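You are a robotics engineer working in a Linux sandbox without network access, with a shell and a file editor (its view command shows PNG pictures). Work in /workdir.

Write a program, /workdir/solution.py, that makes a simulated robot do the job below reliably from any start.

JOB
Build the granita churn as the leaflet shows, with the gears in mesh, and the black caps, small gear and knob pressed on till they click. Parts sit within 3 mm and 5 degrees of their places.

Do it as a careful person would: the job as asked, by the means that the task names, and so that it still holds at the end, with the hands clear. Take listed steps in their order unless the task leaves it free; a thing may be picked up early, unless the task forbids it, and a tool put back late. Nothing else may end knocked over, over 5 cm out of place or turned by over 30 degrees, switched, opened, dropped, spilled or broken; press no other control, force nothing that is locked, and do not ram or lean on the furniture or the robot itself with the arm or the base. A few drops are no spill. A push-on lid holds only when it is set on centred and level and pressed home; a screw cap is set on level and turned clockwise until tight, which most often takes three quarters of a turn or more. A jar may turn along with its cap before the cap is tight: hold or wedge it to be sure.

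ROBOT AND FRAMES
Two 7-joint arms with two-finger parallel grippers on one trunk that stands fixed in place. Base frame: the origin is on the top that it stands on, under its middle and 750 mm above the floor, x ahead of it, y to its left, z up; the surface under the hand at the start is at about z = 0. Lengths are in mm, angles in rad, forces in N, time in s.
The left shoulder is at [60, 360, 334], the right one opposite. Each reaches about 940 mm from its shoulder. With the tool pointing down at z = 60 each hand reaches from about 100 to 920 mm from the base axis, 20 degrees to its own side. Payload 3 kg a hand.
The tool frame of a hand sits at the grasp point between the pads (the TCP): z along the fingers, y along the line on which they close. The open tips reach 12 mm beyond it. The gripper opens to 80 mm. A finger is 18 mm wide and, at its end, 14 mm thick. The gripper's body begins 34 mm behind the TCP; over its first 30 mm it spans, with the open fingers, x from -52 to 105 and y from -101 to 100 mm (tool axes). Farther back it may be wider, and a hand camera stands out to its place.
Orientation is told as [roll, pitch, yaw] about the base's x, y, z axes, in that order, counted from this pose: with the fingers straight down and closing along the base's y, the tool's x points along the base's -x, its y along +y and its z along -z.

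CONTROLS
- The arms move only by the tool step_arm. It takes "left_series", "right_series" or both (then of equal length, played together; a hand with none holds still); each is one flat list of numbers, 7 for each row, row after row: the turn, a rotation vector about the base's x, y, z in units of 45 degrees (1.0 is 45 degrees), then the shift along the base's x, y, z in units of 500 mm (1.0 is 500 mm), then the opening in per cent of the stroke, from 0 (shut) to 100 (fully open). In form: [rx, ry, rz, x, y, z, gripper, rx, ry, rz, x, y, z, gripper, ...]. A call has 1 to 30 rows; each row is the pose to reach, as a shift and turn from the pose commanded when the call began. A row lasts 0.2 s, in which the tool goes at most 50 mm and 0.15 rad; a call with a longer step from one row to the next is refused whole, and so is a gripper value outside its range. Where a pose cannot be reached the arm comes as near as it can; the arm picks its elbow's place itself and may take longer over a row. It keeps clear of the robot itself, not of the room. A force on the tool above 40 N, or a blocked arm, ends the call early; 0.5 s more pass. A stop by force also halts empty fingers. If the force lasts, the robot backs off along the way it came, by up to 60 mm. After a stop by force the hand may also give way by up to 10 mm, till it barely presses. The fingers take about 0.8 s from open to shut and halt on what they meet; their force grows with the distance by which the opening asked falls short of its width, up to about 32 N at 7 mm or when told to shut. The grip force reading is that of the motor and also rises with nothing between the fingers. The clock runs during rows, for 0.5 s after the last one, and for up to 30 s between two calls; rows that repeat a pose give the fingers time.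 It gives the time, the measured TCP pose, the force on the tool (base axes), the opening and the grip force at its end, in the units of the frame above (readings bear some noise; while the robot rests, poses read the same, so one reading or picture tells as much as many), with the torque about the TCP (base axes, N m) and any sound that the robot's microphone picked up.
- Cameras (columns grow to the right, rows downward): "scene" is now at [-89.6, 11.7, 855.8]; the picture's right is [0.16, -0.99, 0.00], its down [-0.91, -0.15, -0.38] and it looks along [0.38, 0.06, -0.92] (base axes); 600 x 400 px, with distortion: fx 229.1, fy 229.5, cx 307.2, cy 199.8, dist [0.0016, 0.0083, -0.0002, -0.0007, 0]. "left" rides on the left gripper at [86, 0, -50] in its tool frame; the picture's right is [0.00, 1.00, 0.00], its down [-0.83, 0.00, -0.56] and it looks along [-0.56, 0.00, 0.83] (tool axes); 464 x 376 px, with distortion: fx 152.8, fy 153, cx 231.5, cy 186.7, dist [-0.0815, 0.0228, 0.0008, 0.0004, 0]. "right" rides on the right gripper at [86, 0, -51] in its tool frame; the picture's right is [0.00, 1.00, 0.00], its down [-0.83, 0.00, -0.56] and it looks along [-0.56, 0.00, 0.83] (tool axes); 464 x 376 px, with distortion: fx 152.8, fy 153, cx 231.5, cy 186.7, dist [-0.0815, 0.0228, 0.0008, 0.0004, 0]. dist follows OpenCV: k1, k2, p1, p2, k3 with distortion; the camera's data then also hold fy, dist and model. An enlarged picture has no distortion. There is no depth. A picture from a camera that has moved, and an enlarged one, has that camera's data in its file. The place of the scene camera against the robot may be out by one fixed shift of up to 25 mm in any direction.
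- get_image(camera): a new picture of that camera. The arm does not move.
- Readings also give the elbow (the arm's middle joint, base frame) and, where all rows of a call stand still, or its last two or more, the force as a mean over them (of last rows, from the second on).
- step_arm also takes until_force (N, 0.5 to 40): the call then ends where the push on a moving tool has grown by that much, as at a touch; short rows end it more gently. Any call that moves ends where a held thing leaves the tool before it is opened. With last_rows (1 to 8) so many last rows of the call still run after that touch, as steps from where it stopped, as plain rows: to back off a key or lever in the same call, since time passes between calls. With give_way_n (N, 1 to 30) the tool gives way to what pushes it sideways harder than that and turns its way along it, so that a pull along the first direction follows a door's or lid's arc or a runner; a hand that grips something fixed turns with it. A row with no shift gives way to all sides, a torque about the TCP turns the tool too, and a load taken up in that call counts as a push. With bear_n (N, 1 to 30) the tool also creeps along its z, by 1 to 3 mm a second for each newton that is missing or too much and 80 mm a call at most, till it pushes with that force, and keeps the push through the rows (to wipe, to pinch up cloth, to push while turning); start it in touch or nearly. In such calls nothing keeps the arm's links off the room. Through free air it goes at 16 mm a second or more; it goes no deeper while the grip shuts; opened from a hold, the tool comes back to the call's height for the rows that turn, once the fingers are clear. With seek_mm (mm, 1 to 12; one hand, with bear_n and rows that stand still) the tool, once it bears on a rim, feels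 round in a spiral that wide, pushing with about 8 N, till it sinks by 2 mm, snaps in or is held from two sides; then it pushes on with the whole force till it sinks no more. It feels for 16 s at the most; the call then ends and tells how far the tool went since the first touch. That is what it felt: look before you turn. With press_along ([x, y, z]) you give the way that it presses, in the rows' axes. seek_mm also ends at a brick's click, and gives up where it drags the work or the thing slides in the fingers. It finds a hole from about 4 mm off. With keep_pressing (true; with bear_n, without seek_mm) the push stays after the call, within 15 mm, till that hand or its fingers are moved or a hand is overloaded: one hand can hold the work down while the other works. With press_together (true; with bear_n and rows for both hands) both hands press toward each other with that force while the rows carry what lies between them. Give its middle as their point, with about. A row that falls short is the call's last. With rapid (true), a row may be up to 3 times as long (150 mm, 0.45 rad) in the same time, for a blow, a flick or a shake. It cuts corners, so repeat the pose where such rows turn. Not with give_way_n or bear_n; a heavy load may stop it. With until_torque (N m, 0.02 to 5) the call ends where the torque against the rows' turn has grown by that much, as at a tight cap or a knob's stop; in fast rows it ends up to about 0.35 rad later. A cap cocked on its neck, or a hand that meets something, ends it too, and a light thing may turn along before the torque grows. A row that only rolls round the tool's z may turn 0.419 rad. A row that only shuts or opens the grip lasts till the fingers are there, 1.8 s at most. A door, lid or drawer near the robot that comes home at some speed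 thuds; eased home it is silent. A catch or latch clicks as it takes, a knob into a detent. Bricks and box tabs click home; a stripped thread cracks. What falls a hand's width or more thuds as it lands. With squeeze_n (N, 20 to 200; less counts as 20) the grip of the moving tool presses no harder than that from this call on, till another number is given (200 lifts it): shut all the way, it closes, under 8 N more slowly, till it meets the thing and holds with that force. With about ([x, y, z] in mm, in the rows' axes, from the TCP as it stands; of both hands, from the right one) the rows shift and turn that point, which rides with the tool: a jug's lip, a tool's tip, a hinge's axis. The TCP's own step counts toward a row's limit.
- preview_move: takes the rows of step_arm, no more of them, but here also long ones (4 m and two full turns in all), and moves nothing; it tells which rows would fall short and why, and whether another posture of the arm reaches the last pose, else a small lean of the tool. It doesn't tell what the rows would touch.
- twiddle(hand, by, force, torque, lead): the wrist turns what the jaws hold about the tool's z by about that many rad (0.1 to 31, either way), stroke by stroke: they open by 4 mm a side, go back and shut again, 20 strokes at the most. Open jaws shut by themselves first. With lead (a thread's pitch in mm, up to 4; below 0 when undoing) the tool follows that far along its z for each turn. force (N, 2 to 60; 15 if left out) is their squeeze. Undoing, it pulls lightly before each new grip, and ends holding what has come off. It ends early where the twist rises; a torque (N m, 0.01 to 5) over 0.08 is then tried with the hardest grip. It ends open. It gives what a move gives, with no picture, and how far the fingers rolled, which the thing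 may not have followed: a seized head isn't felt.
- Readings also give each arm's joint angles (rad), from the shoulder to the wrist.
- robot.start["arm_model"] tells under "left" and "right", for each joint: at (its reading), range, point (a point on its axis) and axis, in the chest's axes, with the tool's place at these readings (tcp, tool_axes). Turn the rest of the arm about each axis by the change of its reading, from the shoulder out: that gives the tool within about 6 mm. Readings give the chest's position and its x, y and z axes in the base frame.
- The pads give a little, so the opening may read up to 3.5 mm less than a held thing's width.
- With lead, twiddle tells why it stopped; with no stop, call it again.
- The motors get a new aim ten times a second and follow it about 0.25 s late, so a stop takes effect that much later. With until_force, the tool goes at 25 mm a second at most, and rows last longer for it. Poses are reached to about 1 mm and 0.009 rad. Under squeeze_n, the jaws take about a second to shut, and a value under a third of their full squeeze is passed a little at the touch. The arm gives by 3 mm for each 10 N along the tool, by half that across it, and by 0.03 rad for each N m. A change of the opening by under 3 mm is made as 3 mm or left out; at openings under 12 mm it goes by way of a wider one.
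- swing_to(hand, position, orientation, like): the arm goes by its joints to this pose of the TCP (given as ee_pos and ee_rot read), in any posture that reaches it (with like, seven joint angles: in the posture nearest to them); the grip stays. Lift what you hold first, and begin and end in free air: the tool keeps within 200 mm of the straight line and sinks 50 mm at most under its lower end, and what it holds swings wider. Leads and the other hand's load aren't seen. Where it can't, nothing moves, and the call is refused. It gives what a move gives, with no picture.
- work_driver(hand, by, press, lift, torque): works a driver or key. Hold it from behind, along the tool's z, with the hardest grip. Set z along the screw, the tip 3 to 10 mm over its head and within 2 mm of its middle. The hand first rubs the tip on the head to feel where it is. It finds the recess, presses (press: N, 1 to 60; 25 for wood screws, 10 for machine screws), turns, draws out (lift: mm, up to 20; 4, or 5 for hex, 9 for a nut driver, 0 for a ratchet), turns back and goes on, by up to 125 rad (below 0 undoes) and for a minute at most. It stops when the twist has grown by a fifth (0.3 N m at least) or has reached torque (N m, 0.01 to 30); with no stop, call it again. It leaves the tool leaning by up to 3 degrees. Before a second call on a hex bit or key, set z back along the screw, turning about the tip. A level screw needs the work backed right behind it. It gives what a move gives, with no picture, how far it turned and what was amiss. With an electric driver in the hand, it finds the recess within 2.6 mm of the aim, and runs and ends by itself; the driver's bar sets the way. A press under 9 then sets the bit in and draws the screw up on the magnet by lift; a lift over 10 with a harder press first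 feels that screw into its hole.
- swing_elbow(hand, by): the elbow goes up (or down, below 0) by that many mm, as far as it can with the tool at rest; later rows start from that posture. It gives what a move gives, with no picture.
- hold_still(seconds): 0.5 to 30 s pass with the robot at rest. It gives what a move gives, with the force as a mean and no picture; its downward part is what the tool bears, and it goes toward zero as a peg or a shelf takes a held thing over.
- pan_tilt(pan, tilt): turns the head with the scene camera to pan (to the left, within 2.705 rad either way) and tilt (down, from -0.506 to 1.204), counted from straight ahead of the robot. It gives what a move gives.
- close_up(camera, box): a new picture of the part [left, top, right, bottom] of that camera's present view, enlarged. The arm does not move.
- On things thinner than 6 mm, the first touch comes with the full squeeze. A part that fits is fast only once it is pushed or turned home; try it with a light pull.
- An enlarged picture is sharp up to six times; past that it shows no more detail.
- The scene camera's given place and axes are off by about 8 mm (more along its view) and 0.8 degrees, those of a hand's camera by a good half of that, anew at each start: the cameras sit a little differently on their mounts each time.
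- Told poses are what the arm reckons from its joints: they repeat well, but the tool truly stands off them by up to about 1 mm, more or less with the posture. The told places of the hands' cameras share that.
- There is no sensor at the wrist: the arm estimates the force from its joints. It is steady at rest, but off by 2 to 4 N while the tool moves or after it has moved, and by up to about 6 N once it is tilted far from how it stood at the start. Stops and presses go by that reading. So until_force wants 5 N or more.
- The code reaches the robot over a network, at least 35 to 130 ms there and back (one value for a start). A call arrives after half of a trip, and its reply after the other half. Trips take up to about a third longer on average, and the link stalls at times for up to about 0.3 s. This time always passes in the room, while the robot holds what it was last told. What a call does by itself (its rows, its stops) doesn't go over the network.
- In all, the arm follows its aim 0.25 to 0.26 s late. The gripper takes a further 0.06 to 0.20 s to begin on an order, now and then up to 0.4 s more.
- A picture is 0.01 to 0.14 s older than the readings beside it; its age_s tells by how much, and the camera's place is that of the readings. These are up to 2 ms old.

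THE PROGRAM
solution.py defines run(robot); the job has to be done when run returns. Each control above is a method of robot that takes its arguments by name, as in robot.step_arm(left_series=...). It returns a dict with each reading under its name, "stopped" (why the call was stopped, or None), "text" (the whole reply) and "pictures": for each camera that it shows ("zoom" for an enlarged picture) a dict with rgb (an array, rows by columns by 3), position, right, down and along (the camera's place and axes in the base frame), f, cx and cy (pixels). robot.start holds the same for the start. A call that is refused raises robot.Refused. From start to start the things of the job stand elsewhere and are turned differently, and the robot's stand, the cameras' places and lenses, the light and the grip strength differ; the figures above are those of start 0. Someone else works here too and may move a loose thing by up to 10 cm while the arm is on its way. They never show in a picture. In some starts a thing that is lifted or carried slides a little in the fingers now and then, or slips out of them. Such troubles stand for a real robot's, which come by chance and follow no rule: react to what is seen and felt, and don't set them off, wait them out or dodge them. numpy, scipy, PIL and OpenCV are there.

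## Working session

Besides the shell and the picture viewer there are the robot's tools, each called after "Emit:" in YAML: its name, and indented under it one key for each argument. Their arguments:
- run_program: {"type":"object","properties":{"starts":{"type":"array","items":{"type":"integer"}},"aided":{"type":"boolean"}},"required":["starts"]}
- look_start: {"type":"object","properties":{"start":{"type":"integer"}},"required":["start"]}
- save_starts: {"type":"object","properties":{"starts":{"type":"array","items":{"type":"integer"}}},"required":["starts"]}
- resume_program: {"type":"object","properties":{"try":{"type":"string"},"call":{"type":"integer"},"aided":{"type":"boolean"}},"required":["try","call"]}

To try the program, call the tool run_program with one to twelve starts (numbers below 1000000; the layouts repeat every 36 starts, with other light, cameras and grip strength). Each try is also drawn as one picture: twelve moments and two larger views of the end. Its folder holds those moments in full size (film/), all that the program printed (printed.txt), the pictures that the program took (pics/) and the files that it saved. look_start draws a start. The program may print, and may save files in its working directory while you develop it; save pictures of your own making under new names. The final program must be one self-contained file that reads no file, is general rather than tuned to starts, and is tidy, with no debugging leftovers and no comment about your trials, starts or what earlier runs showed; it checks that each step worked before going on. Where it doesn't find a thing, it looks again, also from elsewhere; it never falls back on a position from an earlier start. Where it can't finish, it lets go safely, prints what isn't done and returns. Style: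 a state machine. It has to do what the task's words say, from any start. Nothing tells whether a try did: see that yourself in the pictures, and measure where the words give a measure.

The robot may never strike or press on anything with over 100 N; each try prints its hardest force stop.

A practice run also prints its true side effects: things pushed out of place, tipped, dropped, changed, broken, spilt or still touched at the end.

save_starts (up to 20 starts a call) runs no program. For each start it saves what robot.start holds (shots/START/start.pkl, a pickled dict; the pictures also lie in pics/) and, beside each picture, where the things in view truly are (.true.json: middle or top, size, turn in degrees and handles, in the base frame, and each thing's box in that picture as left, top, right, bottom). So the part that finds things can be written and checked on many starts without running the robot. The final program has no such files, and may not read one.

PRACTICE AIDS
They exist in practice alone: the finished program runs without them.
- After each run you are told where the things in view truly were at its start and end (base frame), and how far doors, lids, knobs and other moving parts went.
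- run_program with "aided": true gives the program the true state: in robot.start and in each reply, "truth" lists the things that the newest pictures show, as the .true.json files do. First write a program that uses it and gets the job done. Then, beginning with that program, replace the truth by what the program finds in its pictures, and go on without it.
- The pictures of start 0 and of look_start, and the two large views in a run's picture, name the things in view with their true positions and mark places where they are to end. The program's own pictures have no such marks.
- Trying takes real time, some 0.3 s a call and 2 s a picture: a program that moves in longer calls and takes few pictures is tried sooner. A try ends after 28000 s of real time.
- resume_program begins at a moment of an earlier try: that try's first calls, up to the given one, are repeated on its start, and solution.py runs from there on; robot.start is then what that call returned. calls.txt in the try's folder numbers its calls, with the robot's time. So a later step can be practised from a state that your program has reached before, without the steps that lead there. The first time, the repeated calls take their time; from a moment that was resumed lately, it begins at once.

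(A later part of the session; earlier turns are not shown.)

```bash
cd /workdir; cat src/a_geom.py src/b_shape.py src/c_parts.py
```

```text
"""Builds the granita churn of the leaflet with a two-armed robot.

The program is a state machine (class Churn, at the end of the file). It rests on
  - shapes of the parts and of the hand, which serve both for seeing and for keeping clear,
  - an edge fitter that finds a shape's pose in calibrated pictures,
  - a survey that maps the bench and proposes where each part lies,
  - an arm model that chooses postures and ways between them.
Lengths are in mm, angles in rad; a pose is a 4 x 4 matrix.
"""
import collections
import contextlib
import functools
import itertools

import cv2
import numpy as np
from scipy import ndimage
from scipy.sparse.csgraph import dijkstra
from scipy.spatial import ConvexHull, cKDTree
from scipy.spatial.transform import Rotation

# ---------------------------------------------------------------- poses

PI = np.pi
X, Y, Z = np.eye(3)
POINTING_DOWN = np.diag([-1.0, 1.0, -1.0, 1.0])


def shift(x=0.0, y=0.0, z=0.0):
    pose = np.eye(4)
    pose[:3, 3] = x, y, z
    return pose


def turn(rotvec):
    pose = np.eye(4)
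    pose[:3, :3] = cv2.Rodrigues(np.asarray(rotvec, float))[0]
    return pose


def standing(x, y, z=0.0, yaw=0.0):
    return shift(x, y, z) @ turn(Z * yaw)


def inverse(pose):
    back = np.eye(4)
    back[:3, :3] = pose[:3, :3].T
    back[:3, 3] = -pose[:3, :3].T @ pose[:3, 3]
    return back


def carry(pose, points):
    return np.asarray(points, float) @ pose[:3, :3].T + pose[:3, 3]


def tool_at(x, y, z, heading=0.0, lean=0.0):
    """A tool pose; the camera looks along `heading`, and a positive `lean` lifts the camera's side."""
    return standing(x, y, z, heading) @ turn(Y * lean) @ POINTING_DOWN


def origin(pose):
    return pose[:3, 3].copy()


def yaw_of(pose):
    return np.arctan2(pose[1, 0], pose[0, 0])


def tilt_of(pose):
    return np.arccos(np.clip(pose[2, 2], -1, 1))


def wrap(angle, period=2 * PI):
    return (angle + period / 2) % period - period / 2


def norm(vectors):
    return np.linalg.norm(vectors, axis=-1)


def unit(vectors):
    return vectors / np.maximum(norm(vectors), 1e-9)[..., None]


def rotvec_between(start, end):
    """The turn, about the base's axes, that takes one pose's axes to the other's."""
    return Rotation.from_matrix(end[:3, :3] @ start[:3, :3].T).as_rotvec()


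def nudged(pose, step):
    """The pose shifted by step[:3] and turned by step[3:], both in its own axes."""
    return pose @ shift(*step[:3]) @ turn(step[3:])


def raised(pose, height):
    return shift(z=height) @ pose


def circle(count, phase=0.0):
    angles = phase + np.arange(count) * 2 * PI / count
    return np.stack([np.cos(angles), np.sin(angles), np.zeros(count)], 1)


# ---------------------------------------------------------------- shapes

class Shape:
    """A rigid thing: rods and rings give its edges in a picture, convex solids give its bulk.

    Its `paint` holds for the solids that are added before bare() is called.
    """

    def __init__(self, paint=None):
        self.rods, self.rings, self.solids = [], [], []
        self.paint, self.painted = paint, np.inf

    def bare(self):
        self.painted = len(self.solids)

    def moved(self, pose):
        """The same shape, told in another frame."""
        shape, axes = Shape(self.paint), pose[:3, :3]
        shape.painted = self.painted
        shape.rods = [(carry(pose, a), carry(pose, b), *radii) for a, b, *radii in self.rods]
        shape.rings = [(carry(pose, centre), radius, axes @ own) for centre, radius, own in self.rings]
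        shape.solids = [(normals @ axes.T, offsets + normals @ axes.T @ origin(pose)) for normals, offsets in self.solids]
        return shape

    def rod(self, a, b, radius_a=0.0, radius_b=None):
        """A cone's two outlines; with no radius, a crease."""
        self.rods.append((np.array(a, float), np.array(b, float), radius_a,
                          radius_a if radius_b is None else radius_b))

    def path(self, corners):
        for a, b in zip(corners, corners[1:]):
            self.rod(a, b)

    def ring(self, centre, radius):
        self.rings.append((np.array(centre, float), radius, np.eye(3)))

    def block(self, low, high, pose=np.eye(4)):
        normals = np.vstack([np.eye(3), -np.eye(3)]) @ pose[:3, :3].T
        offsets = np.r_[np.maximum(low, high), -np.minimum(low, high)]
        self.solids.append((normals, offsets + normals @ origin(pose)))

    def hull(self, corners):
        planes = np.unique(ConvexHull(corners).equations.round(5), axis=0)
        self.solids.append((planes[:, :3], -planes[:, 3]))

    def rounded_block(self, low, high, radius):
        """A block with rounded edges, and its outline."""
        low, high = np.minimum(low, high) + radius, np.maximum(low, high) - radius
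        corners = np.array(list(itertools.product(*zip(low, high))))
        for a, b in itertools.combinations(corners, 2):
            if np.count_nonzero(a != b) == 1:
                self.rod(a, b, radius)
        normals = unit(np.array([n for n in itertools.product((-1.0, 0, 1), repeat=3) if any(n)]))
        self.solids.append((normals, (normals @ corners.T).max(1) + 0.92 * radius))

    def cone(self, x, y, radius_a, z_a, radius_b, z_b):
        around = circle(20)
        normals = np.vstack([unit(around * (z_b - z_a) + Z * (radius_a - radius_b)), Z, -Z])
        rim = np.array([x, y, z_a]) + around * radius_a * 0.987
        self.solids.append((normals, np.r_[(normals[:-2] * rim).sum(1), z_b, -z_a]))

    def turned(self, profile, x=0.0, y=0.0, plain=()):
        """A body of revolution from (radius, z) pairs, bottom first; `plain` pairs show no crease."""
        for index, (radius, z) in enumerate(profile):
            if index not in plain:
                self.ring((x, y, z), radius)
        for (radius_a, z_a), (radius_b, z_b) in zip(profile, profile[1:]):
            if z_b > z_a:
                self.rod((x, y, z_a), (x, y, z_b), radius_a, radius_b)
                self.cone(x, y, radius_a, z_a, radius_b, z_b)

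    def edges(self, eye, spacing):
        """Points on the edges as seen from `eye`, hidden or not, and the edges' directions."""
        points, directions = [np.zeros((0, 3))], [np.zeros((0, 3))]
        for a, b, radius_a, radius_b in self.rods:
            length = np.linalg.norm(b - a)
            lines = [(a, b)] if radius_a == radius_b == 0 else outlines(a, b, radius_a, radius_b, eye)
            count = max(1, round(length / spacing))
            for start, end in lines:
                points.append(start + np.outer((np.arange(count) + 0.5) / count, end - start))
                directions.append(np.tile(unit(end - start), (count, 1)))
        for centre, radius, axes in self.rings:
            around = circle(max(8, round(2 * PI * radius / spacing)), 0.1) @ axes.T
            points.append(centre + radius * around)
            directions.append(np.cross(axes[:, 2], around))
        return np.vstack(points), np.vstack(directions)

    def hits(self, points, eye, margin):
        """For each solid, grown by `margin`: the share of the way from `eye` to each point at which it is met."""
        rays, shares = points - eye, []
        for normals, offsets in self.solids:
            speed = normals @ rays.T
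            when = (offsets + margin - normals @ eye)[:, None] / np.where(np.abs(speed) < 1e-9, 1e-9, speed)
            enter = np.where(speed < 0, when, 0).max(0)
            leave = np.where(speed >= 0, when, np.inf).min(0)
            shares.append(np.where((0 < enter) & (enter < leave), enter, np.inf))
        return np.array(shares).reshape(len(self.solids), len(points))

    def hides(self, points, eye, margin=-0.15):
        return (self.hits(points, eye, margin) < 1).any(0)

    def shows_paint(self, points, eye):
        """Whether the line of sight through each point first meets a painted solid."""
        shares = self.hits(points, eye, 0.0)
        return np.isfinite(shares.min(0)) & (shares.argmin(0) < self.painted)

    def skin(self):
        """Points all over the shape's surface, a few millimetres apart."""
        eyes = 1e4 * np.vstack([np.eye(3), -np.eye(3)]) + 1.0
        outline = np.vstack([self.edges(eye, 3.0)[0] for eye in eyes[:2]])
        low, high = outline.min(0), outline.max(0)
        points = [outline]
        for axis, eye in zip(itertools.cycle(range(3)), eyes):
            spans = [[low[i]] if i == axis else np.arange(low[i] + 1, high[i], 5.0) for i in range(3)]
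            grid = np.stack(np.meshgrid(*spans), -1).reshape(-1, 3)
            share = self.hits(grid, eye, 0.0).min(0)
            met = np.isfinite(share)
            points.append(eye + (grid[met] - eye) * share[met, None])
        return thinned(np.vstack(points), 3.0)

    def distance(self, points):
        """A lower bound of each point's distance from the shape; below 0 inside it."""
        return np.min([(normals @ points.T - offsets[:, None]).max(0) for normals, offsets in self.solids], 0)


def thinned(points, cell):
    return points[np.unique(np.round(points / cell).astype(int), axis=0, return_index=True)[1]]


def as_balls(points, radius):
    return np.c_[points, np.full(len(points), radius)]


def outlines(a, b, radius_a, radius_b, eye):
    """The two lines along which a cone is seen edge-on."""
    length = np.linalg.norm(b - a)
    axis = (b - a) / length
    height = (eye - a) @ axis
    across = eye - a - height * axis
    cosine = (radius_a + (radius_b - radius_a) * height / length) / max(np.linalg.norm(across), 1e-9)
    if abs(cosine) >= 1:
        return []
    across = unit(across)
    sideways = np.cross(axis, across) * np.sqrt(1 - cosine ** 2)
    return [(a + radius_a * out, b + radius_b * out)
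            for out in (across * cosine + sideways, across * cosine - sideways)]


# ---------------------------------------------------------------- the kit and the hand
# Each part's frame has its origin in the middle of its foot, with z up as it is built in.

ANY = (-999, 999)
# Hue (degrees), saturation and lightness are counted against the bench's wood (see View.colours);
# `tint` is the way in which the tones change at an edge, from whatever lies around to this paint.
Paint = collections.namedtuple('Paint', 'hue saturation lightness tint')
TEAL = Paint((197, 222), (0.25, 9), ANY, (0, -1, -0.2))
BLUE = Paint((222, 255), (0.45, 9), ANY, (0, -0.5, -1))
YELLOW = Paint((72, 95), (0.85, 9), ANY, (0.3, 0, 1))
ORANGE = Paint((42, 71), (0.85, 9), ANY, (0, 1, 0.3))
RED = Paint((5, 42), (0.55, 9), ANY, (0, 1, 0))
BLACK = Paint(ANY, (-1, 0.42), (-9, -0.4), (-1, 0, 0))
WHITE = Paint(ANY, (-1, 0.22), (-0.1, 9), None)
GREY = Paint(ANY, (-1, 0.3), ANY, None)
WOOD = Paint((50, 78), (0.38, 0.76), ANY, None)

QUARTERS = [turn(Z * k * PI / 2) for k in range(4)]

POST_X, AXLE_X, CRANK_RADIUS, BORE = 85.0, 36.9, 15.6, 4.4
FLOOR_Z, SLOT_Y, BRIDGE_Z, BRIDGE_THICKNESS, GEAR_THICKNESS = 12.0, 56.2, 140.5, 9.0, 12.0
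CRANK_TO_TOOTH = PI / 24
FOOT_RADIUS = 100.0


def stand_shape():
    """The posts lie along x; the yellow badge faces -y."""
    shape = Shape(TEAL)
    for pose in QUARTERS:
        for rim in ([(74, -68, 85), (74, 68, 85)], [(66.9, -67, 85), (66.9, 67, 85)]):
            shape.path(carry(pose, rim))
        shape.rod(*carry(pose, [(70, 70, 2), (70, 70, 83)]), 4.0)
        shape.block((66.9, -72, 0), (74, 72, 85), pose)
    shape.block((-67, -67, 0), (67, 67, FLOOR_Z))
    for side in (1, -1):
        shape.rounded_block((side * 72, -11.7, 46), (side * 95.3, 11.7, 83.4), 2.0)
    shape.bare()
    for pose in QUARTERS:
        shape.block((34, 34, 0), (66.9, 66.9, 84), pose)
    for side in (1, -1):
        shape.turned([(6.5, 84), (6.5, BRIDGE_Z), (4, BRIDGE_Z), (4, 161), (2.8, 163)], side * POST_X, plain=(0, 3))
    return shape


def pack_shape():
    shape = Shape(BLUE)
    shape.rounded_block((-33.05, -10.05, 0), (33.05, 10.05, 94.1), 3.0)
    return shape


def striped_pack_shape():
    """The stripes are not quite in the middle, which tells a fallen pack's top from its foot."""
    shape = pack_shape()
    for y, z, half in itertools.product((10.1, -10.1), (23.7, 37.8, 52, 66.1), (2.1, -2.1)):
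        shape.rod((-24, y, z + half), (24, y, z + half))
    return shape


def can_shape():
    shape = Shape(GREY)
    for z, radius in ((0, 42), (105, 42), (105, 39.9)):
        shape.ring((0, 0, z), radius)
    shape.rod((0, 0, 0), (0, 0, 105), 42)
    shape.cone(0, 0, 42, 0, 42, 3)
    for angle in np.arange(18) * PI / 9:
        shape.block((39.9, -7.2, 0), (41.3, 7.2, 105), turn(Z * angle))
    return shape


def paddle_shape():
    shape = Shape(GREY)
    shape.turned([(5, 77.7), (5, 134.6), (4, 134.6), (4, 147.2), (2.8, 149)], plain=(0, 3))
    shape.cone(0, 0, 5, 0, 5, 77.7)
    for pose in QUARTERS:
        shape.block((0, -1.5, 0), (37.3, 1.5, 77.7), pose)
        for y in (1.5, -1.5):
            shape.path(carry(pose, [(6, y, 77.7), (37.3, y, 77.7), (37.3, y, 4)]))
            shape.path(carry(pose, [(6, y, 0), (34, y, 0)]))
    return shape


def lid_shape():
    shape = Shape(WHITE)
    shape.turned([(44, 7), (44, 10.3), (14, 10.3), (14, 27)])
    shape.ring((0, 0, 27), 5.6)
    shape.ring((0, 0, 0), 37)
    shape.cone(0, 0, 37, 0, 39.3, 7)
    return shape


def bridge_shape():
    """The axle of the large gear stands on +x."""
    shape, top = Shape(TEAL), BRIDGE_THICKNESS
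    shape.rounded_block((-99.2, -15.05, 0), (99.2, 15.05, top - 0.2), 0.0)
    shape.bare()
    for x, radius in ((0, 5.8), (POST_X, 4.5), (-POST_X, 4.5)):
        shape.ring((x, 0, top - 0.2), radius)
    shape.turned([(8.05, top - 0.2), (8.05, top + 0.9), (4, top + 0.9), (4, 23.5), (2.8, 25.3)], AXLE_X, plain=(0, 3))
    return shape


def cap_shape():
    shape = Shape(BLACK)
    shape.turned([(10, 0), (10, 16), (8, 18)])
    shape.ring((0, 0, 0), BORE)
    return shape


def add_teeth(shape, count, root, tip, half, phase=0.0):
    for angle in phase + np.arange(count) * 2 * PI / count:
        pose, top = turn(Z * angle), GEAR_THICKNESS - 0.9
        shape.path(carry(pose, [(tip, 0, 0.9), (tip, 0, top)]))
        for side in (1, -1):
            shape.path(carry(pose, [(root + 0.5, side * half, top), (tip, side * 0.3, top)]))
        flank = [(root - 1, half), (root + 0.5, half), (tip, 0.3)]
        shape.hull(carry(pose, [(x, side * y, z) for x, y in flank for side in (1, -1) for z in (0.9, top)]))


def small_gear_shape():
    """A tooth points along x."""
    shape = Shape(ORANGE)
    shape.turned([(9.65, 0), (9.65, GEAR_THICKNESS)], plain=(0, 1))
    shape.turned([(8.5, GEAR_THICKNESS), (8.5, 20.5), (7, 22)], plain=(0,))
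    shape.ring((0, 0, 0), BORE)
    add_teeth(shape, 12, 9.65, 13.7, 1.4)
    return shape


def with_crank_pin(shape):
    shape.turned([(2.95, GEAR_THICKNESS), (2.95, 24.3), (2.2, 25.9)], CRANK_RADIUS, plain=(1,))
    return shape


def large_gear_shape():
    """The crank pin stands on +x, between two teeth."""
    shape = Shape(YELLOW)
    shape.turned([(21.65, 0), (21.65, GEAR_THICKNESS)], plain=(0,))
    shape.ring((0, 0, GEAR_THICKNESS), BORE)
    add_teeth(shape, 24, 21.65, 25.7, 1.1, CRANK_TO_TOOTH)
    shape.bare()
    return with_crank_pin(shape)


def knob_shape():
    """The bore is in the narrow end, at the origin."""
    shape = Shape(RED)
    shape.turned([(8.25, 0), (8.25, 14.8), (9.25, 28), (7, 32.9)], plain=(1, 2))
    return shape


def trunk_shape(shoulders):
    """The camera's mast and the arms' feet, which overhang the bench."""
    shape = Shape()
    shape.turned([(45, 0), (45, 85)])
    shape.rounded_block((-92, -27, 83), (74, 27, 107), 0.0)
    shape.rod((0, 0, 105), (-140, 0, 800), 16)
    for x, y, _ in shoulders:
        shape.turned([(73, 0), (70, 33), (FOOT_RADIUS, 33), (FOOT_RADIUS, 260)], x, y)
        shape.rounded_block((x - 150, y - 92, 0), (x - 12, y + 92, 25), 0.0)
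        shape.rounded_block((x - 140, y - 72, 25), (x - 20, y + 72, 80), 0.0)
    return shape


@functools.cache
def hand_shape(gap):
    """The gripper with its camera, in the tool's frame."""
    shape = Shape()
    for side in (1, -1):
        for sections in ([(9, 0, 14.5, 11.7), (9.5, 0, 17, -7)],
                         [(9.5, 8, 17, -7), (10.5, 10, 26, -25), (10.5, 10, 26.5, -36)]):
            shape.hull([(x, side * (gap / 2 + y), z) for half, inner, outer, z in sections
                        for x in (half, -half) for y in (inner, outer)])
    body = [(14, 92, -34.5), (19, 101, -50), (20, 104, -101), (32, 35, -101)]
    shape.hull([(a * x, b * y, z) for x, y, z in body for a in (1, -1) for b in (1, -1)])
    shape.block((-52, -17, -88), (-20, 17, -44))
    for half, section in ((16, [(92, -47), (109, -72), (90, -86), (73, -61)]),
                          (12, [(25, -102), (25, -88), (82, -66), (85, -80)])):
        shape.hull([(x, y, z) for x, z in section for y in (half, -half)])
    shape.cone(0, 0, 48, -240, 46, -101)
    return shape


@functools.cache
def hand_corners(gap):
    """The points of the gripper that can come nearest to the bench."""
    corners = [(x, side * (gap / 2 + y), 11.7) for x in (9, -9) for y in (0, 14.5) for side in (1, -1)]
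    corners += [(x, y, z) for x, half, z in ((14, 92, -34.5), (-14, 92, -34.5), (19, 101, -50), (-19, 101, -50),
                                             (-52, 17, -44), (-52, 17, -88), (92, 16, -47), (109, 16, -72))
                for y in (half, -half)]
    return np.vstack([corners, circle(12) * 47 - Z * 101])
```

```bash
cd /workdir; awk 'length>120 {print FILENAME":"FNR": "$0}' src/*.py; cat dev/sub.py
```

```text
src/b_shape.py:23:         shape.solids = [(normals @ axes.T, offsets + normals @ axes.T @ origin(pose)) for normals, offsets in self.solids]
src/g_kit.py:94:         grasps = [grasp._replace(pose=tool, cost=grasp.cost + 1 + tool[2, 2], entry=max(grasp.entry, 25) * bool(grasp.width))
src/g_kit.py:194: add_side(CAN, 42, slants(4.5, 47, 45, 40.3, entry=40) + slants(4.5, 47, 45, -40.3, entry=40) + drags(83.5, (0, 30, -30)))
src/g_kit.py:195: add_side(PADDLE, 27.4, slants(10, 48, 29) + lifts(10, 15, 33, (20, 45)) + lifts(54.9, 42, 57, (-20, -50)), PI / 4, 2 * PI)
src/g_kit.py:256: DRIFTS = ((0, 0.0), (70, 0.0), (70, 0.9), (70, -0.9), (130, 0.0), (110, 1.5), (110, -1.5))  # how far, and which way round
src/g_kit.py:307:         for (drift, aside), lift in itertools.product(DRIFTS, plumbs) if least else [(DRIFTS[0], plumbs[0])] * (not close):
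src/h_survey.py:84:     inner, outer = dice.choice(shape.skin, 70), cloud[(min(6, radius / 4) < apart) & (apart < min(18, 0.7 * radius))][:90]
src/h_survey.py:88:         paint = [ndimage.map_coordinates(filled, (points - low).T / pitch, order=1).mean(0) for points in (within, around)]
src/h_survey.py:158:                 found += [(mark, rest, spot) for spot, mark in (settle(rest, guess @ turn(Z * yaw), views) for yaw in turns)]
src/h_survey.py:239:     votes = sum(cKDTree(cloud).query_ball_point(points, 10.0, return_length=True) >= 3 for cloud in clouds if len(cloud))
src/i_churn.py:223:             pose = stand.pose if span == 3 else search(stand.shape, stand.pose, views, (span, span, 0, 0, 0, span / 120))
src/i_churn.py:340:         poses = [turn(Z * yaw) @ pose for pose in brinks or [rest.pose] for yaw in spins(rest.period * (rest.alike > 1))]
src/i_churn.py:415:         """The first of the `plans` that will slide a thing along `way`, priced by how well the next part can then be taken."""
src/i_churn.py:489:         for views in sorted(filter(None, rounds), key=lambda views: norm(np.mean([view.pose[:2, 0] for view in views], 0))):
src/i_churn.py:759:         room, ends = self.room(hand, without=part), [tool_at(*origin(part.pose)[:2], top + 11.7, yaw) for yaw in spins(0)]
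src/i_churn.py:813:         """Looks for a missing part: around where it was last seen, then, if the job cannot go on, all over the bench."""
def sub(path,old,new,count=1):
    path='/workdir/'+path
    s=open(path).read()
    assert old in s,(path,old)
    open(path,'w').write(s.replace(old,new) if count==0 else s.replace(old,new,count))
def between(path,a,b,new):
    path='/workdir/'+path
    s=open(path).read();i=s.index(a);j=s.index(b,i) if b else len(s)
    open(path,'w').write(s[:i]+new+s[j:])
```

```bash
cd /workdir; cat src/g_kit.py
```

```text
# ---------------------------------------------------------------- how the parts lie, are held and go together

CELL = 3.0
BENCH = np.stack(np.meshgrid(np.arange(-20, 790, CELL), np.arange(-1000, 790, CELL), indexing='ij'), -1)
PAD = np.array([(x, 0, z) for x in np.linspace(-9, 9, 19) for z in np.linspace(-7, 11.7, 19)])
LEANS = ((0.0, 0.0), (0.2, 0.5), (-0.2, 0.6), (0.4, 1.0), (-0.4, 1.2), (0.6, 1.8))
FINE = (0.0, PI / 36, -PI / 36)
EASY, HARD = 5.5, 30.0  # bounds on the cost of a plan; a grasp that costs more will only do for a tug

# The closing fingers move the part on the bench by `swing`. They come in along their own axis for the last `entry` mm.
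Grasp = collections.namedtuple('Grasp', 'pose width cost swing entry', defaults=[np.eye(4), 0.0])


def skew_of(grasp):
    """The angle by which the closing fingers turn the part."""
    return np.arccos(min(np.trace(grasp.swing) / 2 - 1, 1))


def pinches(width, tip, top, headings, leans=LEANS, x=0.0, y=0.0, cost=0.0, beyond=0.0):
    """Grasps with the fingertips at the height `tip`, and the pads, as far as they lie below `top`, around (x, y).

    That point lies `beyond` mm farther out toward the tips of a leaning hand.
    """
    grasps = []
    for heading, (lean, lean_cost) in itertools.product(headings, leans):
        pose = tool_at(0, 0, 0, heading, lean)
        pad, ahead = carry(pose, PAD), unit(pose[:3, 2] * (1, 1, 0))
        z = max(tip - pad[:, 2].min(), 2.5 - carry(pose, hand_corners(0)[8:])[:, 2].min())
        touching = pad[pad[:, 2] + z < top]
        if len(touching) > 12:
            middle = touching.mean(0) + beyond * ahead
            if np.sum(np.abs((touching - middle) @ ahead + 2 * (cost > HARD)) < 0.5) >= 3:
                grasps.append(Grasp(shift(x - middle[0], y - middle[1], z) @ pose, width, cost + lean_cost))
    return grasps


def reaches(width, tip, top, headings, cost=0.0):
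    """Grasps with the hand leaning far over, for things that lie close to the robot."""
    leans = ((-0.55, 2.0), (0.8, 2.2), (0.88, 2.4), (0.95, 2.6), (-0.62, 2.8))
    return [grasp for beyond in (0, 3, 5.5, 8, 10.5) for grasp in pinches(
        width, tip, top, headings, leans, cost=cost + beyond ** 2 / 12 + HARD * (beyond > 4), beyond=beyond)]


def askew(grasps):
    """The grasps, and the same with the hand turned so that it has to swing the part round as it closes."""
    return grasps + [Grasp(turn(Z * skew) @ grasp.pose, grasp.width, grasp.cost + 3 + 4 * abs(skew), turn(Z * skew))
                     for grasp in grasps for skew in (0.3, -0.3, 0.65, -0.65)]


def slants(width, x, z, y=0.0, cost=0.0, entry=0.0):
    """Grasps at a point by a hand that leans toward +x; leaning the other way, it turns that side of the part up."""
    leans = ((0, PI / 4, 0.0), (0, 0.62, 0.3), (0, 0.95, 0.3), (PI, -PI / 4, 0.3), (PI, -0.62, 0.5))
    return [Grasp(tool_at(x, y, z, heading, lean), width, cost + extra, entry=entry) for heading, lean, extra in leans]


def lifts(width, tip, top, places=(0,), headings=(0, PI)):
    """Grasps, at some places along x, that only serve to bring a fallen part to a better spot."""
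    leans = LEANS + ((-0.55, 2.0), (0.85, 2.4))
    return [grasp for x in places for grasp in pinches(width, tip, top, headings, leans, x, cost=EASY + abs(x) / 30)]


def drags(top, places=(0,)):
    """Grasps of no width: the fingertips only bear on the top of a fallen part, to draw it out of a tight spot."""
    grasps = []
    for x, heading, lean in itertools.product(places, spins(PI / 6), (0, 0.45, -0.45, 0.9)):
        pose = tool_at(0, 0, 0, heading, lean)
        touch = carry(pose, (-9 * np.sign(lean), 0, 11.7))
        grasps.append(Grasp(shift(*(x, 0, top) - touch) @ pose, 0.0, HARD + 15 + 2 * abs(lean) + abs(x) / 20))
    return grasps


def spins(period):
    """The turns after which a thing is the same again; a period of 0 stands for a round thing."""
    return np.arange(0, 2 * PI - 0.01, period or PI / 12)


class Rest:
    """A way in which a part lies on the bench; `pose` is the part's pose in a frame on the bench below it.

    It is looked for at the height `level`. It is the same again after a turn by `period`,
    and nearly the same after one by `alike`.
    """

    def __init__(self, shape, level, period, grasps, alike=None, pose=np.eye(4)):
        self.shape, self.level, self.pose = shape.moved(pose), level, pose
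        self.period, self.alike = period, alike or period
        self.grasps = sorted(grasps, key=lambda grasp: grasp.cost)
        self.radius, self.plain = norm(self.shape.skin[:, :2]).max(), self

    def propped(self, tilt):
        """The same rest, tilted and lifted by other things; its `plain` rest is this one."""
        grasps = [grasp._replace(pose=tool, cost=grasp.cost + 1 + tool[2, 2], entry=max(grasp.entry, 25) * bool(grasp.width))
                  for grasp, yaw in itertools.product(self.grasps, spins(self.period))
                  if skew_of(grasp) < 0.01 and (tool := tilt @ turn(Z * yaw) @ grasp.pose)[2, 2] < -0.4]
        rest = Rest(self.shape.moved(inverse(self.pose)), self.level, 2 * PI, grasps, pose=tilt @ self.pose)
        rest.plain = self
        return rest

    def stencil(self):
        """Weights, a millimetre apart, that respond to the paint as it shows from straight above."""
        reach = np.arange(-np.ceil(self.radius) - 21, np.ceil(self.radius) + 22)
        points = np.stack(np.meshgrid(reach, reach, [0], indexing='ij'), -1).reshape(-1, 3)
        inside = np.concatenate([self.shape.shows_paint(chunk, Z * 1e5) for chunk in np.array_split(points, 20)])
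        apart = ndimage.distance_transform_edt(~inside.reshape(len(reach), -1))
        inside, around = apart < 1.5, (apart > 6) & (apart < 20)
        return (inside / inside.sum() - 0.9 * around / around.sum()).astype(np.float32)

    def response(self, share, yaw):
        size = len(self.stencil)
        cells = 2 * int(size / CELL / 2) + 1
        warp = cv2.getRotationMatrix2D((size // 2, size // 2), np.degrees(yaw), 1 / CELL)
        warp[:, 2] += cells // 2 - size // 2
        weights = cv2.warpAffine(cv2.GaussianBlur(self.stencil, (0, 0), CELL / 2), warp, (cells, cells))
        return cv2.filter2D(share, -1, weights * CELL ** 2, borderType=cv2.BORDER_REPLICATE)


# Built in, a part is the same again after a turn by `period`. It is laid out in the first of its `rests`;
# after a fall it may be in another one. Let go in one of its `brinks`, it tips over into the first.
Kind = collections.namedtuple('Kind', 'name shape period rests brinks')


def upright(name, shape, level, period, grasps, alike=None):
    return Kind(name, shape, period, [Rest(shape, level, period, grasps, alike)], [])


def add_side(kind, height, grasps, spin=0.0, alike=PI, shape=None):
    """Lets a part lie with its axis at `height` and its top toward +x."""
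    pose = shift(-kind.shape.skin[:, 2].max() / 2, 0, height) @ turn(Y * PI / 2) @ turn(Z * spin)
    kind.rests.append(Rest(shape or kind.shape, 1.5 * height, 2 * PI, grasps, alike, pose))


def add_upside_down(kind, grasps, spin=0.0):
    top = kind.shape.skin[:, 2].max()
    kind.rests.append(Rest(kind.shape, top, kind.period, grasps, pose=shift(z=top) @ turn(Y * PI) @ turn(Z * spin)))


def add_on_edge(bridge, side):
    """Lets the bridge stand on one of its long edges, or lean from there on its axle; it is taken by the other edge."""
    on_edge = shift(z=15) @ turn(X * side * PI / 2) @ shift(z=-BRIDGE_THICKNESS / 2)
    plumb = [grasp for x in (0, 20, -20, 62, -62, 88, -88)
             for grasp in pinches(BRIDGE_THICKNESS, 15, 30, (0, PI), LEANS + ((0.85, 2.4),), x, cost=abs(x) / 30)]

    def rolled(angle):
        roll = turn(X * side * angle) @ shift(z=-22)
        return raised(roll, -carry(roll @ on_edge, bridge.shape.skin)[:, 2].min())

    for lying, holding in ((0, [0]), (0.634, [0.35, 0])):
        grasps = [Grasp(rolled(held) @ grasp.pose, grasp.width, grasp.cost + 4 * (lying - held),
                        rolled(held) @ inverse(rolled(lying)), 25) for held in holding for grasp in plumb]
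        bridge.rests.append(Rest(bridge.shape, 20, 2 * PI, grasps, PI, rolled(lying) @ on_edge))
    bridge.brinks.append(rolled(-0.45) @ on_edge)


def knob_kind():
    """The knob lies on its side: a hand that leans one way takes it, and leans the other way to set it on."""
    shape, lying = knob_shape(), shift(-16.5, 0, 8.5) @ turn(Y * np.radians(88))
    grasps = (pinches(18, 1.4, 15.6, [0], ((PI / 4, 0.0), (0.65, 0.4), (0.92, 0.6)), x=2.5)
              + askew(pinches(18, 1.4, 15.6, [0, PI], LEANS[:5], cost=EASY) + reaches(18, 1.4, 13, [0, PI], EASY))
              + pinches(33, 1.4, 15.6, [PI / 2, -PI / 2], LEANS[:5], cost=EASY + 3)
              + reaches(33, 1.4, 13, [PI / 2, -PI / 2], EASY + 3))
    return Kind('knob', shape, 0, [Rest(shape, 9, 2 * PI, grasps, PI, lying)], [])


STAND = upright('stand', stand_shape(), 80, PI, [])
PACK = upright('chiller pack', pack_shape(), 80, PI,
               askew(pinches(20, 75.8, 92, [0]) + reaches(20, 75.8, 92, [0]))
               + pinches(66, 75.8, 92, [PI / 2], cost=0.2) + pinches(66, 82, 92, [PI / 2], cost=1.7)
               + [grasp for x in (20, -20) for grasp in pinches(20, 75.8, 92, [0], x=x, cost=1.2)]
               + reaches(66, 80, 92, [PI / 2]))
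CAN = upright('can', can_shape(), 103, 0,
              pinches(3.6, 78, 105, [0, PI], y=40.6) + pinches(3.6, 95.7, 105, [0, PI], y=40.6, cost=2.5))
PADDLE = upright('paddle', paddle_shape(), 70, PI / 2, pinches(10, 110, 134, np.arange(4) * PI / 8))
LID = upright('lid', lid_shape(), 9, 0,
              pinches(27, 12, 27, [0]) + pinches(27, 17, 27, [0], cost=2.0) + reaches(27, 13, 27, FINE))
BRIDGE = upright('bridge', bridge_shape(), 6, 2 * PI,
                 [grasp for x in (2, 18, -15, 55, -50, 88, -88) for grasp in pinches(
                     30, 1.6, 9, [0, PI], x=x, cost=abs(x - 2) / 15)]
                 + pinches(7.5, 11.5, 24, np.arange(1, 24) * PI / 12, x=AXLE_X, cost=5.0), PI)
CAP = upright('cap', cap_shape(), 12, 0, pinches(19, 2.2, 16, [0]) + reaches(19, 2.2, 16, FINE))
SMALL_GEAR = upright('small gear', small_gear_shape(), 10, PI / 6,
                     pinches(16.5, 13.2, 20.5, [0, PI / 12]) + reaches(16.5, 13, 20.5, np.arange(4) * PI / 24))
LARGE_GEAR = upright('large gear', large_gear_shape(), 8, 2 * PI,
                     pinches(50.5, 1.6, 11, spins(PI / 12)) + reaches(50.5, 1.6, 11, spins(PI / 12)), PI / 12)
CRANK_PIN = with_crank_pin(Shape(GREY))
KNOB = knob_kind()

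add_side(PACK, 10.05, slants(66, 43.6, 16.4) + slants(66, 30, 16.4, cost=0.5) + slants(66, 30, 20, cost=1.5)
         + lifts(66, 1.6, 17, (0, 20, -20, 36, -36)) + drags(20.1, (0, 34, -34)), PI / 2, shape=striped_pack_shape())
add_side(PACK, 33.05, slants(20, 43.6, 48) + slants(20, 32, 54, cost=0.5) + lifts(20, 46, 63, (0, 20, -20, 36, -36))
         + drags(66.1, (0, 28, -28)), shape=striped_pack_shape())
add_side(CAN, 42, slants(4.5, 47, 45, 40.3, entry=40) + slants(4.5, 47, 45, -40.3, entry=40) + drags(83.5, (0, 30, -30)))
add_side(PADDLE, 27.4, slants(10, 48, 29) + lifts(10, 15, 33, (20, 45)) + lifts(54.9, 42, 57, (-20, -50)), PI / 4, 2 * PI)
add_on_edge(BRIDGE, 1)
add_on_edge(BRIDGE, -1)
add_side(CAP, 10, slants(19, 8, 16.4) + slants(19, 11, 20, cost=1.0) + lifts(19, 1.6, 18)
         + lifts(18, 1.6, 17, headings=(PI / 2, -PI / 2)) + drags(19.5), alike=PI / 2)
add_upside_down(CAP, slants(19, 10, 20) + lifts(19, 2.2, 16, headings=[0]))
add_side(SMALL_GEAR, 13.3, slants(16.5, 16.5, 16.4) + lifts(26.4, 1.6, 20, [-5])
         + lifts(22, 3, 20, headings=(PI / 2, -PI / 2)) + drags(26, [-5]), PI / 12)
add_upside_down(SMALL_GEAR, slants(26.4, 6.7, 20) + lifts(26.4, 9, 22, headings=[0]), PI / 12)

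# The leaflet's steps. A part goes to the place `at` on its `base`, at the height `z` and the turn `yaw`
# in the stand's frame. It first meets something `lead` mm above that.
Step = collections.namedtuple('Step', 'kind base at z yaw lead clicks')
STEPS = (
    [Step(PACK, STAND, carry(pose, -Y * SLOT_Y)[:2], FLOOR_Z, yaw_of(pose), 73, False) for pose in QUARTERS]
    + [Step(CAN, STAND, (0, 0), FLOOR_Z, 0, 94, False),
       Step(PADDLE, STAND, (0, 0), 16, 0, 101, False),
       Step(LID, PADDLE, (0, 0), 110, 0, 55, False),
       Step(BRIDGE, STAND, (0, 0), BRIDGE_Z, 0, 25, False)]
    + [Step(CAP, STAND, (side * POST_X, 0), 150, 0, 14, True) for side in (1, -1)]
    + [Step(SMALL_GEAR, BRIDGE, (0, 0), 150.8, 0, 15, True),
       Step(LARGE_GEAR, BRIDGE, (AXLE_X, 0), 151, -PI / 2, 16, False),
       Step(KNOB, LARGE_GEAR, (CRANK_RADIUS, 0), 163.3, 0, 14, True)])


class Part:
    """A part of the kit. Its pose is told in the frame of its `holder`: the bench (None), a hand or the stand."""

    def __init__(self, kind, rest, spot):
        self.kind, self.shape = kind, kind.shape
        self.lay(rest, spot)

    def lay(self, rest, spot):
        self.rest, self.holder, self.local = rest, None, spot @ rest.pose

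    def attach(self, holder, pose):
        self.holder, self.local = holder, inverse(holder.pose) @ pose

    @property
    def pose(self):
        return self.local if self.holder is None else self.holder.pose @ self.local

    @property
    def spot(self):
        return self.pose @ inverse(self.rest.pose)

    @property
    def skin(self):
        return carry(self.pose, self.shape.skin)

    @property
    def propped(self):
        return self.rest is not self.rest.plain


# ---------------------------------------------------------------- choosing a grasp and the ways to and from it

# The poses of a way lead from free air down to the `end`-th of the poses that were on offer.
Way = collections.namedtuple('Way', 'cost poses lift posture end')
NEAR, RELEASE = 35.0, 9.0
NO_LOAD = -50 * Z[None]  # a point inside the hand
DRIFTS = ((0, 0.0), (70, 0.0), (70, 0.9), (70, -0.9), (130, 0.0), (110, 1.5), (110, -1.5))  # how far, and which way round


def opening_for(grasp):
    skew = skew_of(grasp)
    return min(Hand.STROKE, (grasp.width + 18 * np.sin(skew)) / np.cos(skew) + 12)


def hold_of(rest, grasp):
    """The tool's pose in the frame of the part, once the fingers have closed on it."""
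    return inverse(grasp.swing @ rest.pose) @ grasp.pose


def tightness(room):
    return 2.5 * np.exp(-room / 7) if room > 1.5 else np.inf


def on_bench(kind, pose):
    return carry(pose, kind.shape.skin)[:, 2].min() < FLOOR_Z / 2


def priced(room, targets, hold, gap):
    """The (cost, tool pose) pairs for holding a part at each of the `targets` (cost, pose)."""
    return [(cost + tightness(room.around_hand(pose @ hold, gap)), pose @ hold) for cost, pose in targets]


def between(start, end, count):
    return [shift(*(origin(end) - origin(start)) * share) @ start for share in np.linspace(0, 1, count)]


def passable(room, near, hover, gap, load):
    """Whether the hand and its load have room between two poses."""
    poses = between(near, hover, 13)
    passed = np.vstack([carry(pose, load) for pose in poses[4::2]])
    slanting = norm(origin(hover)[:2] - origin(near)[:2]) > 1
    return (room.around_trunk(passed) > 4 and (not slanting or room.around_points(passed, False).min() > 3)
            and all(room.around_hand(pose, gap) > 1.5 for pose in poses))


def best_way(room, arm, ends, gap, load, bound, plumbs=(NEAR, 22.0), rise=130.0):
    """The cheapest way down to one of the `ends` (cost, tool pose), with `load` (points) in the hand on part of it.

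    Its last stretch, as long as one of the `plumbs`, is plumb. Close to the robot it may come in on a slant.
    """
    best = None
    for index, (cost, end) in sorted(enumerate(ends), key=lambda each: each[1][0]):
        if cost >= bound:
            break
        outward = np.r_[min(origin(end)[:2] - np.vstack([(0, 0), room.trunk.axes]), key=norm), 0]
        close = norm(outward) < 300
        least = close and room.best_posture(arm, [end], bound - cost)
        for (drift, aside), lift in itertools.product(DRIFTS, plumbs) if least else [(DRIFTS[0], plumbs[0])] * (not close):
            extra = cost + drift / 300 + abs(aside) / 2 + (plumbs[0] - lift) / 15
            if close and extra + least[0] >= bound:
                continue
            near, hover = raised(end, lift), shift(*carry(turn(Z * aside), drift * unit(outward)) + Z * rise) @ end
            if close and not passable(room, near, hover, gap, load):
                continue
            found = room.best_posture(arm, between(hover, near, 2 + close) + [end], bound - extra)
            if found and (close or passable(room, near, hover, gap, NO_LOAD)):
                bound = extra + found[0]
                best = Way(bound, [hover, near, end], lift, found[1], index)
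    return best
```

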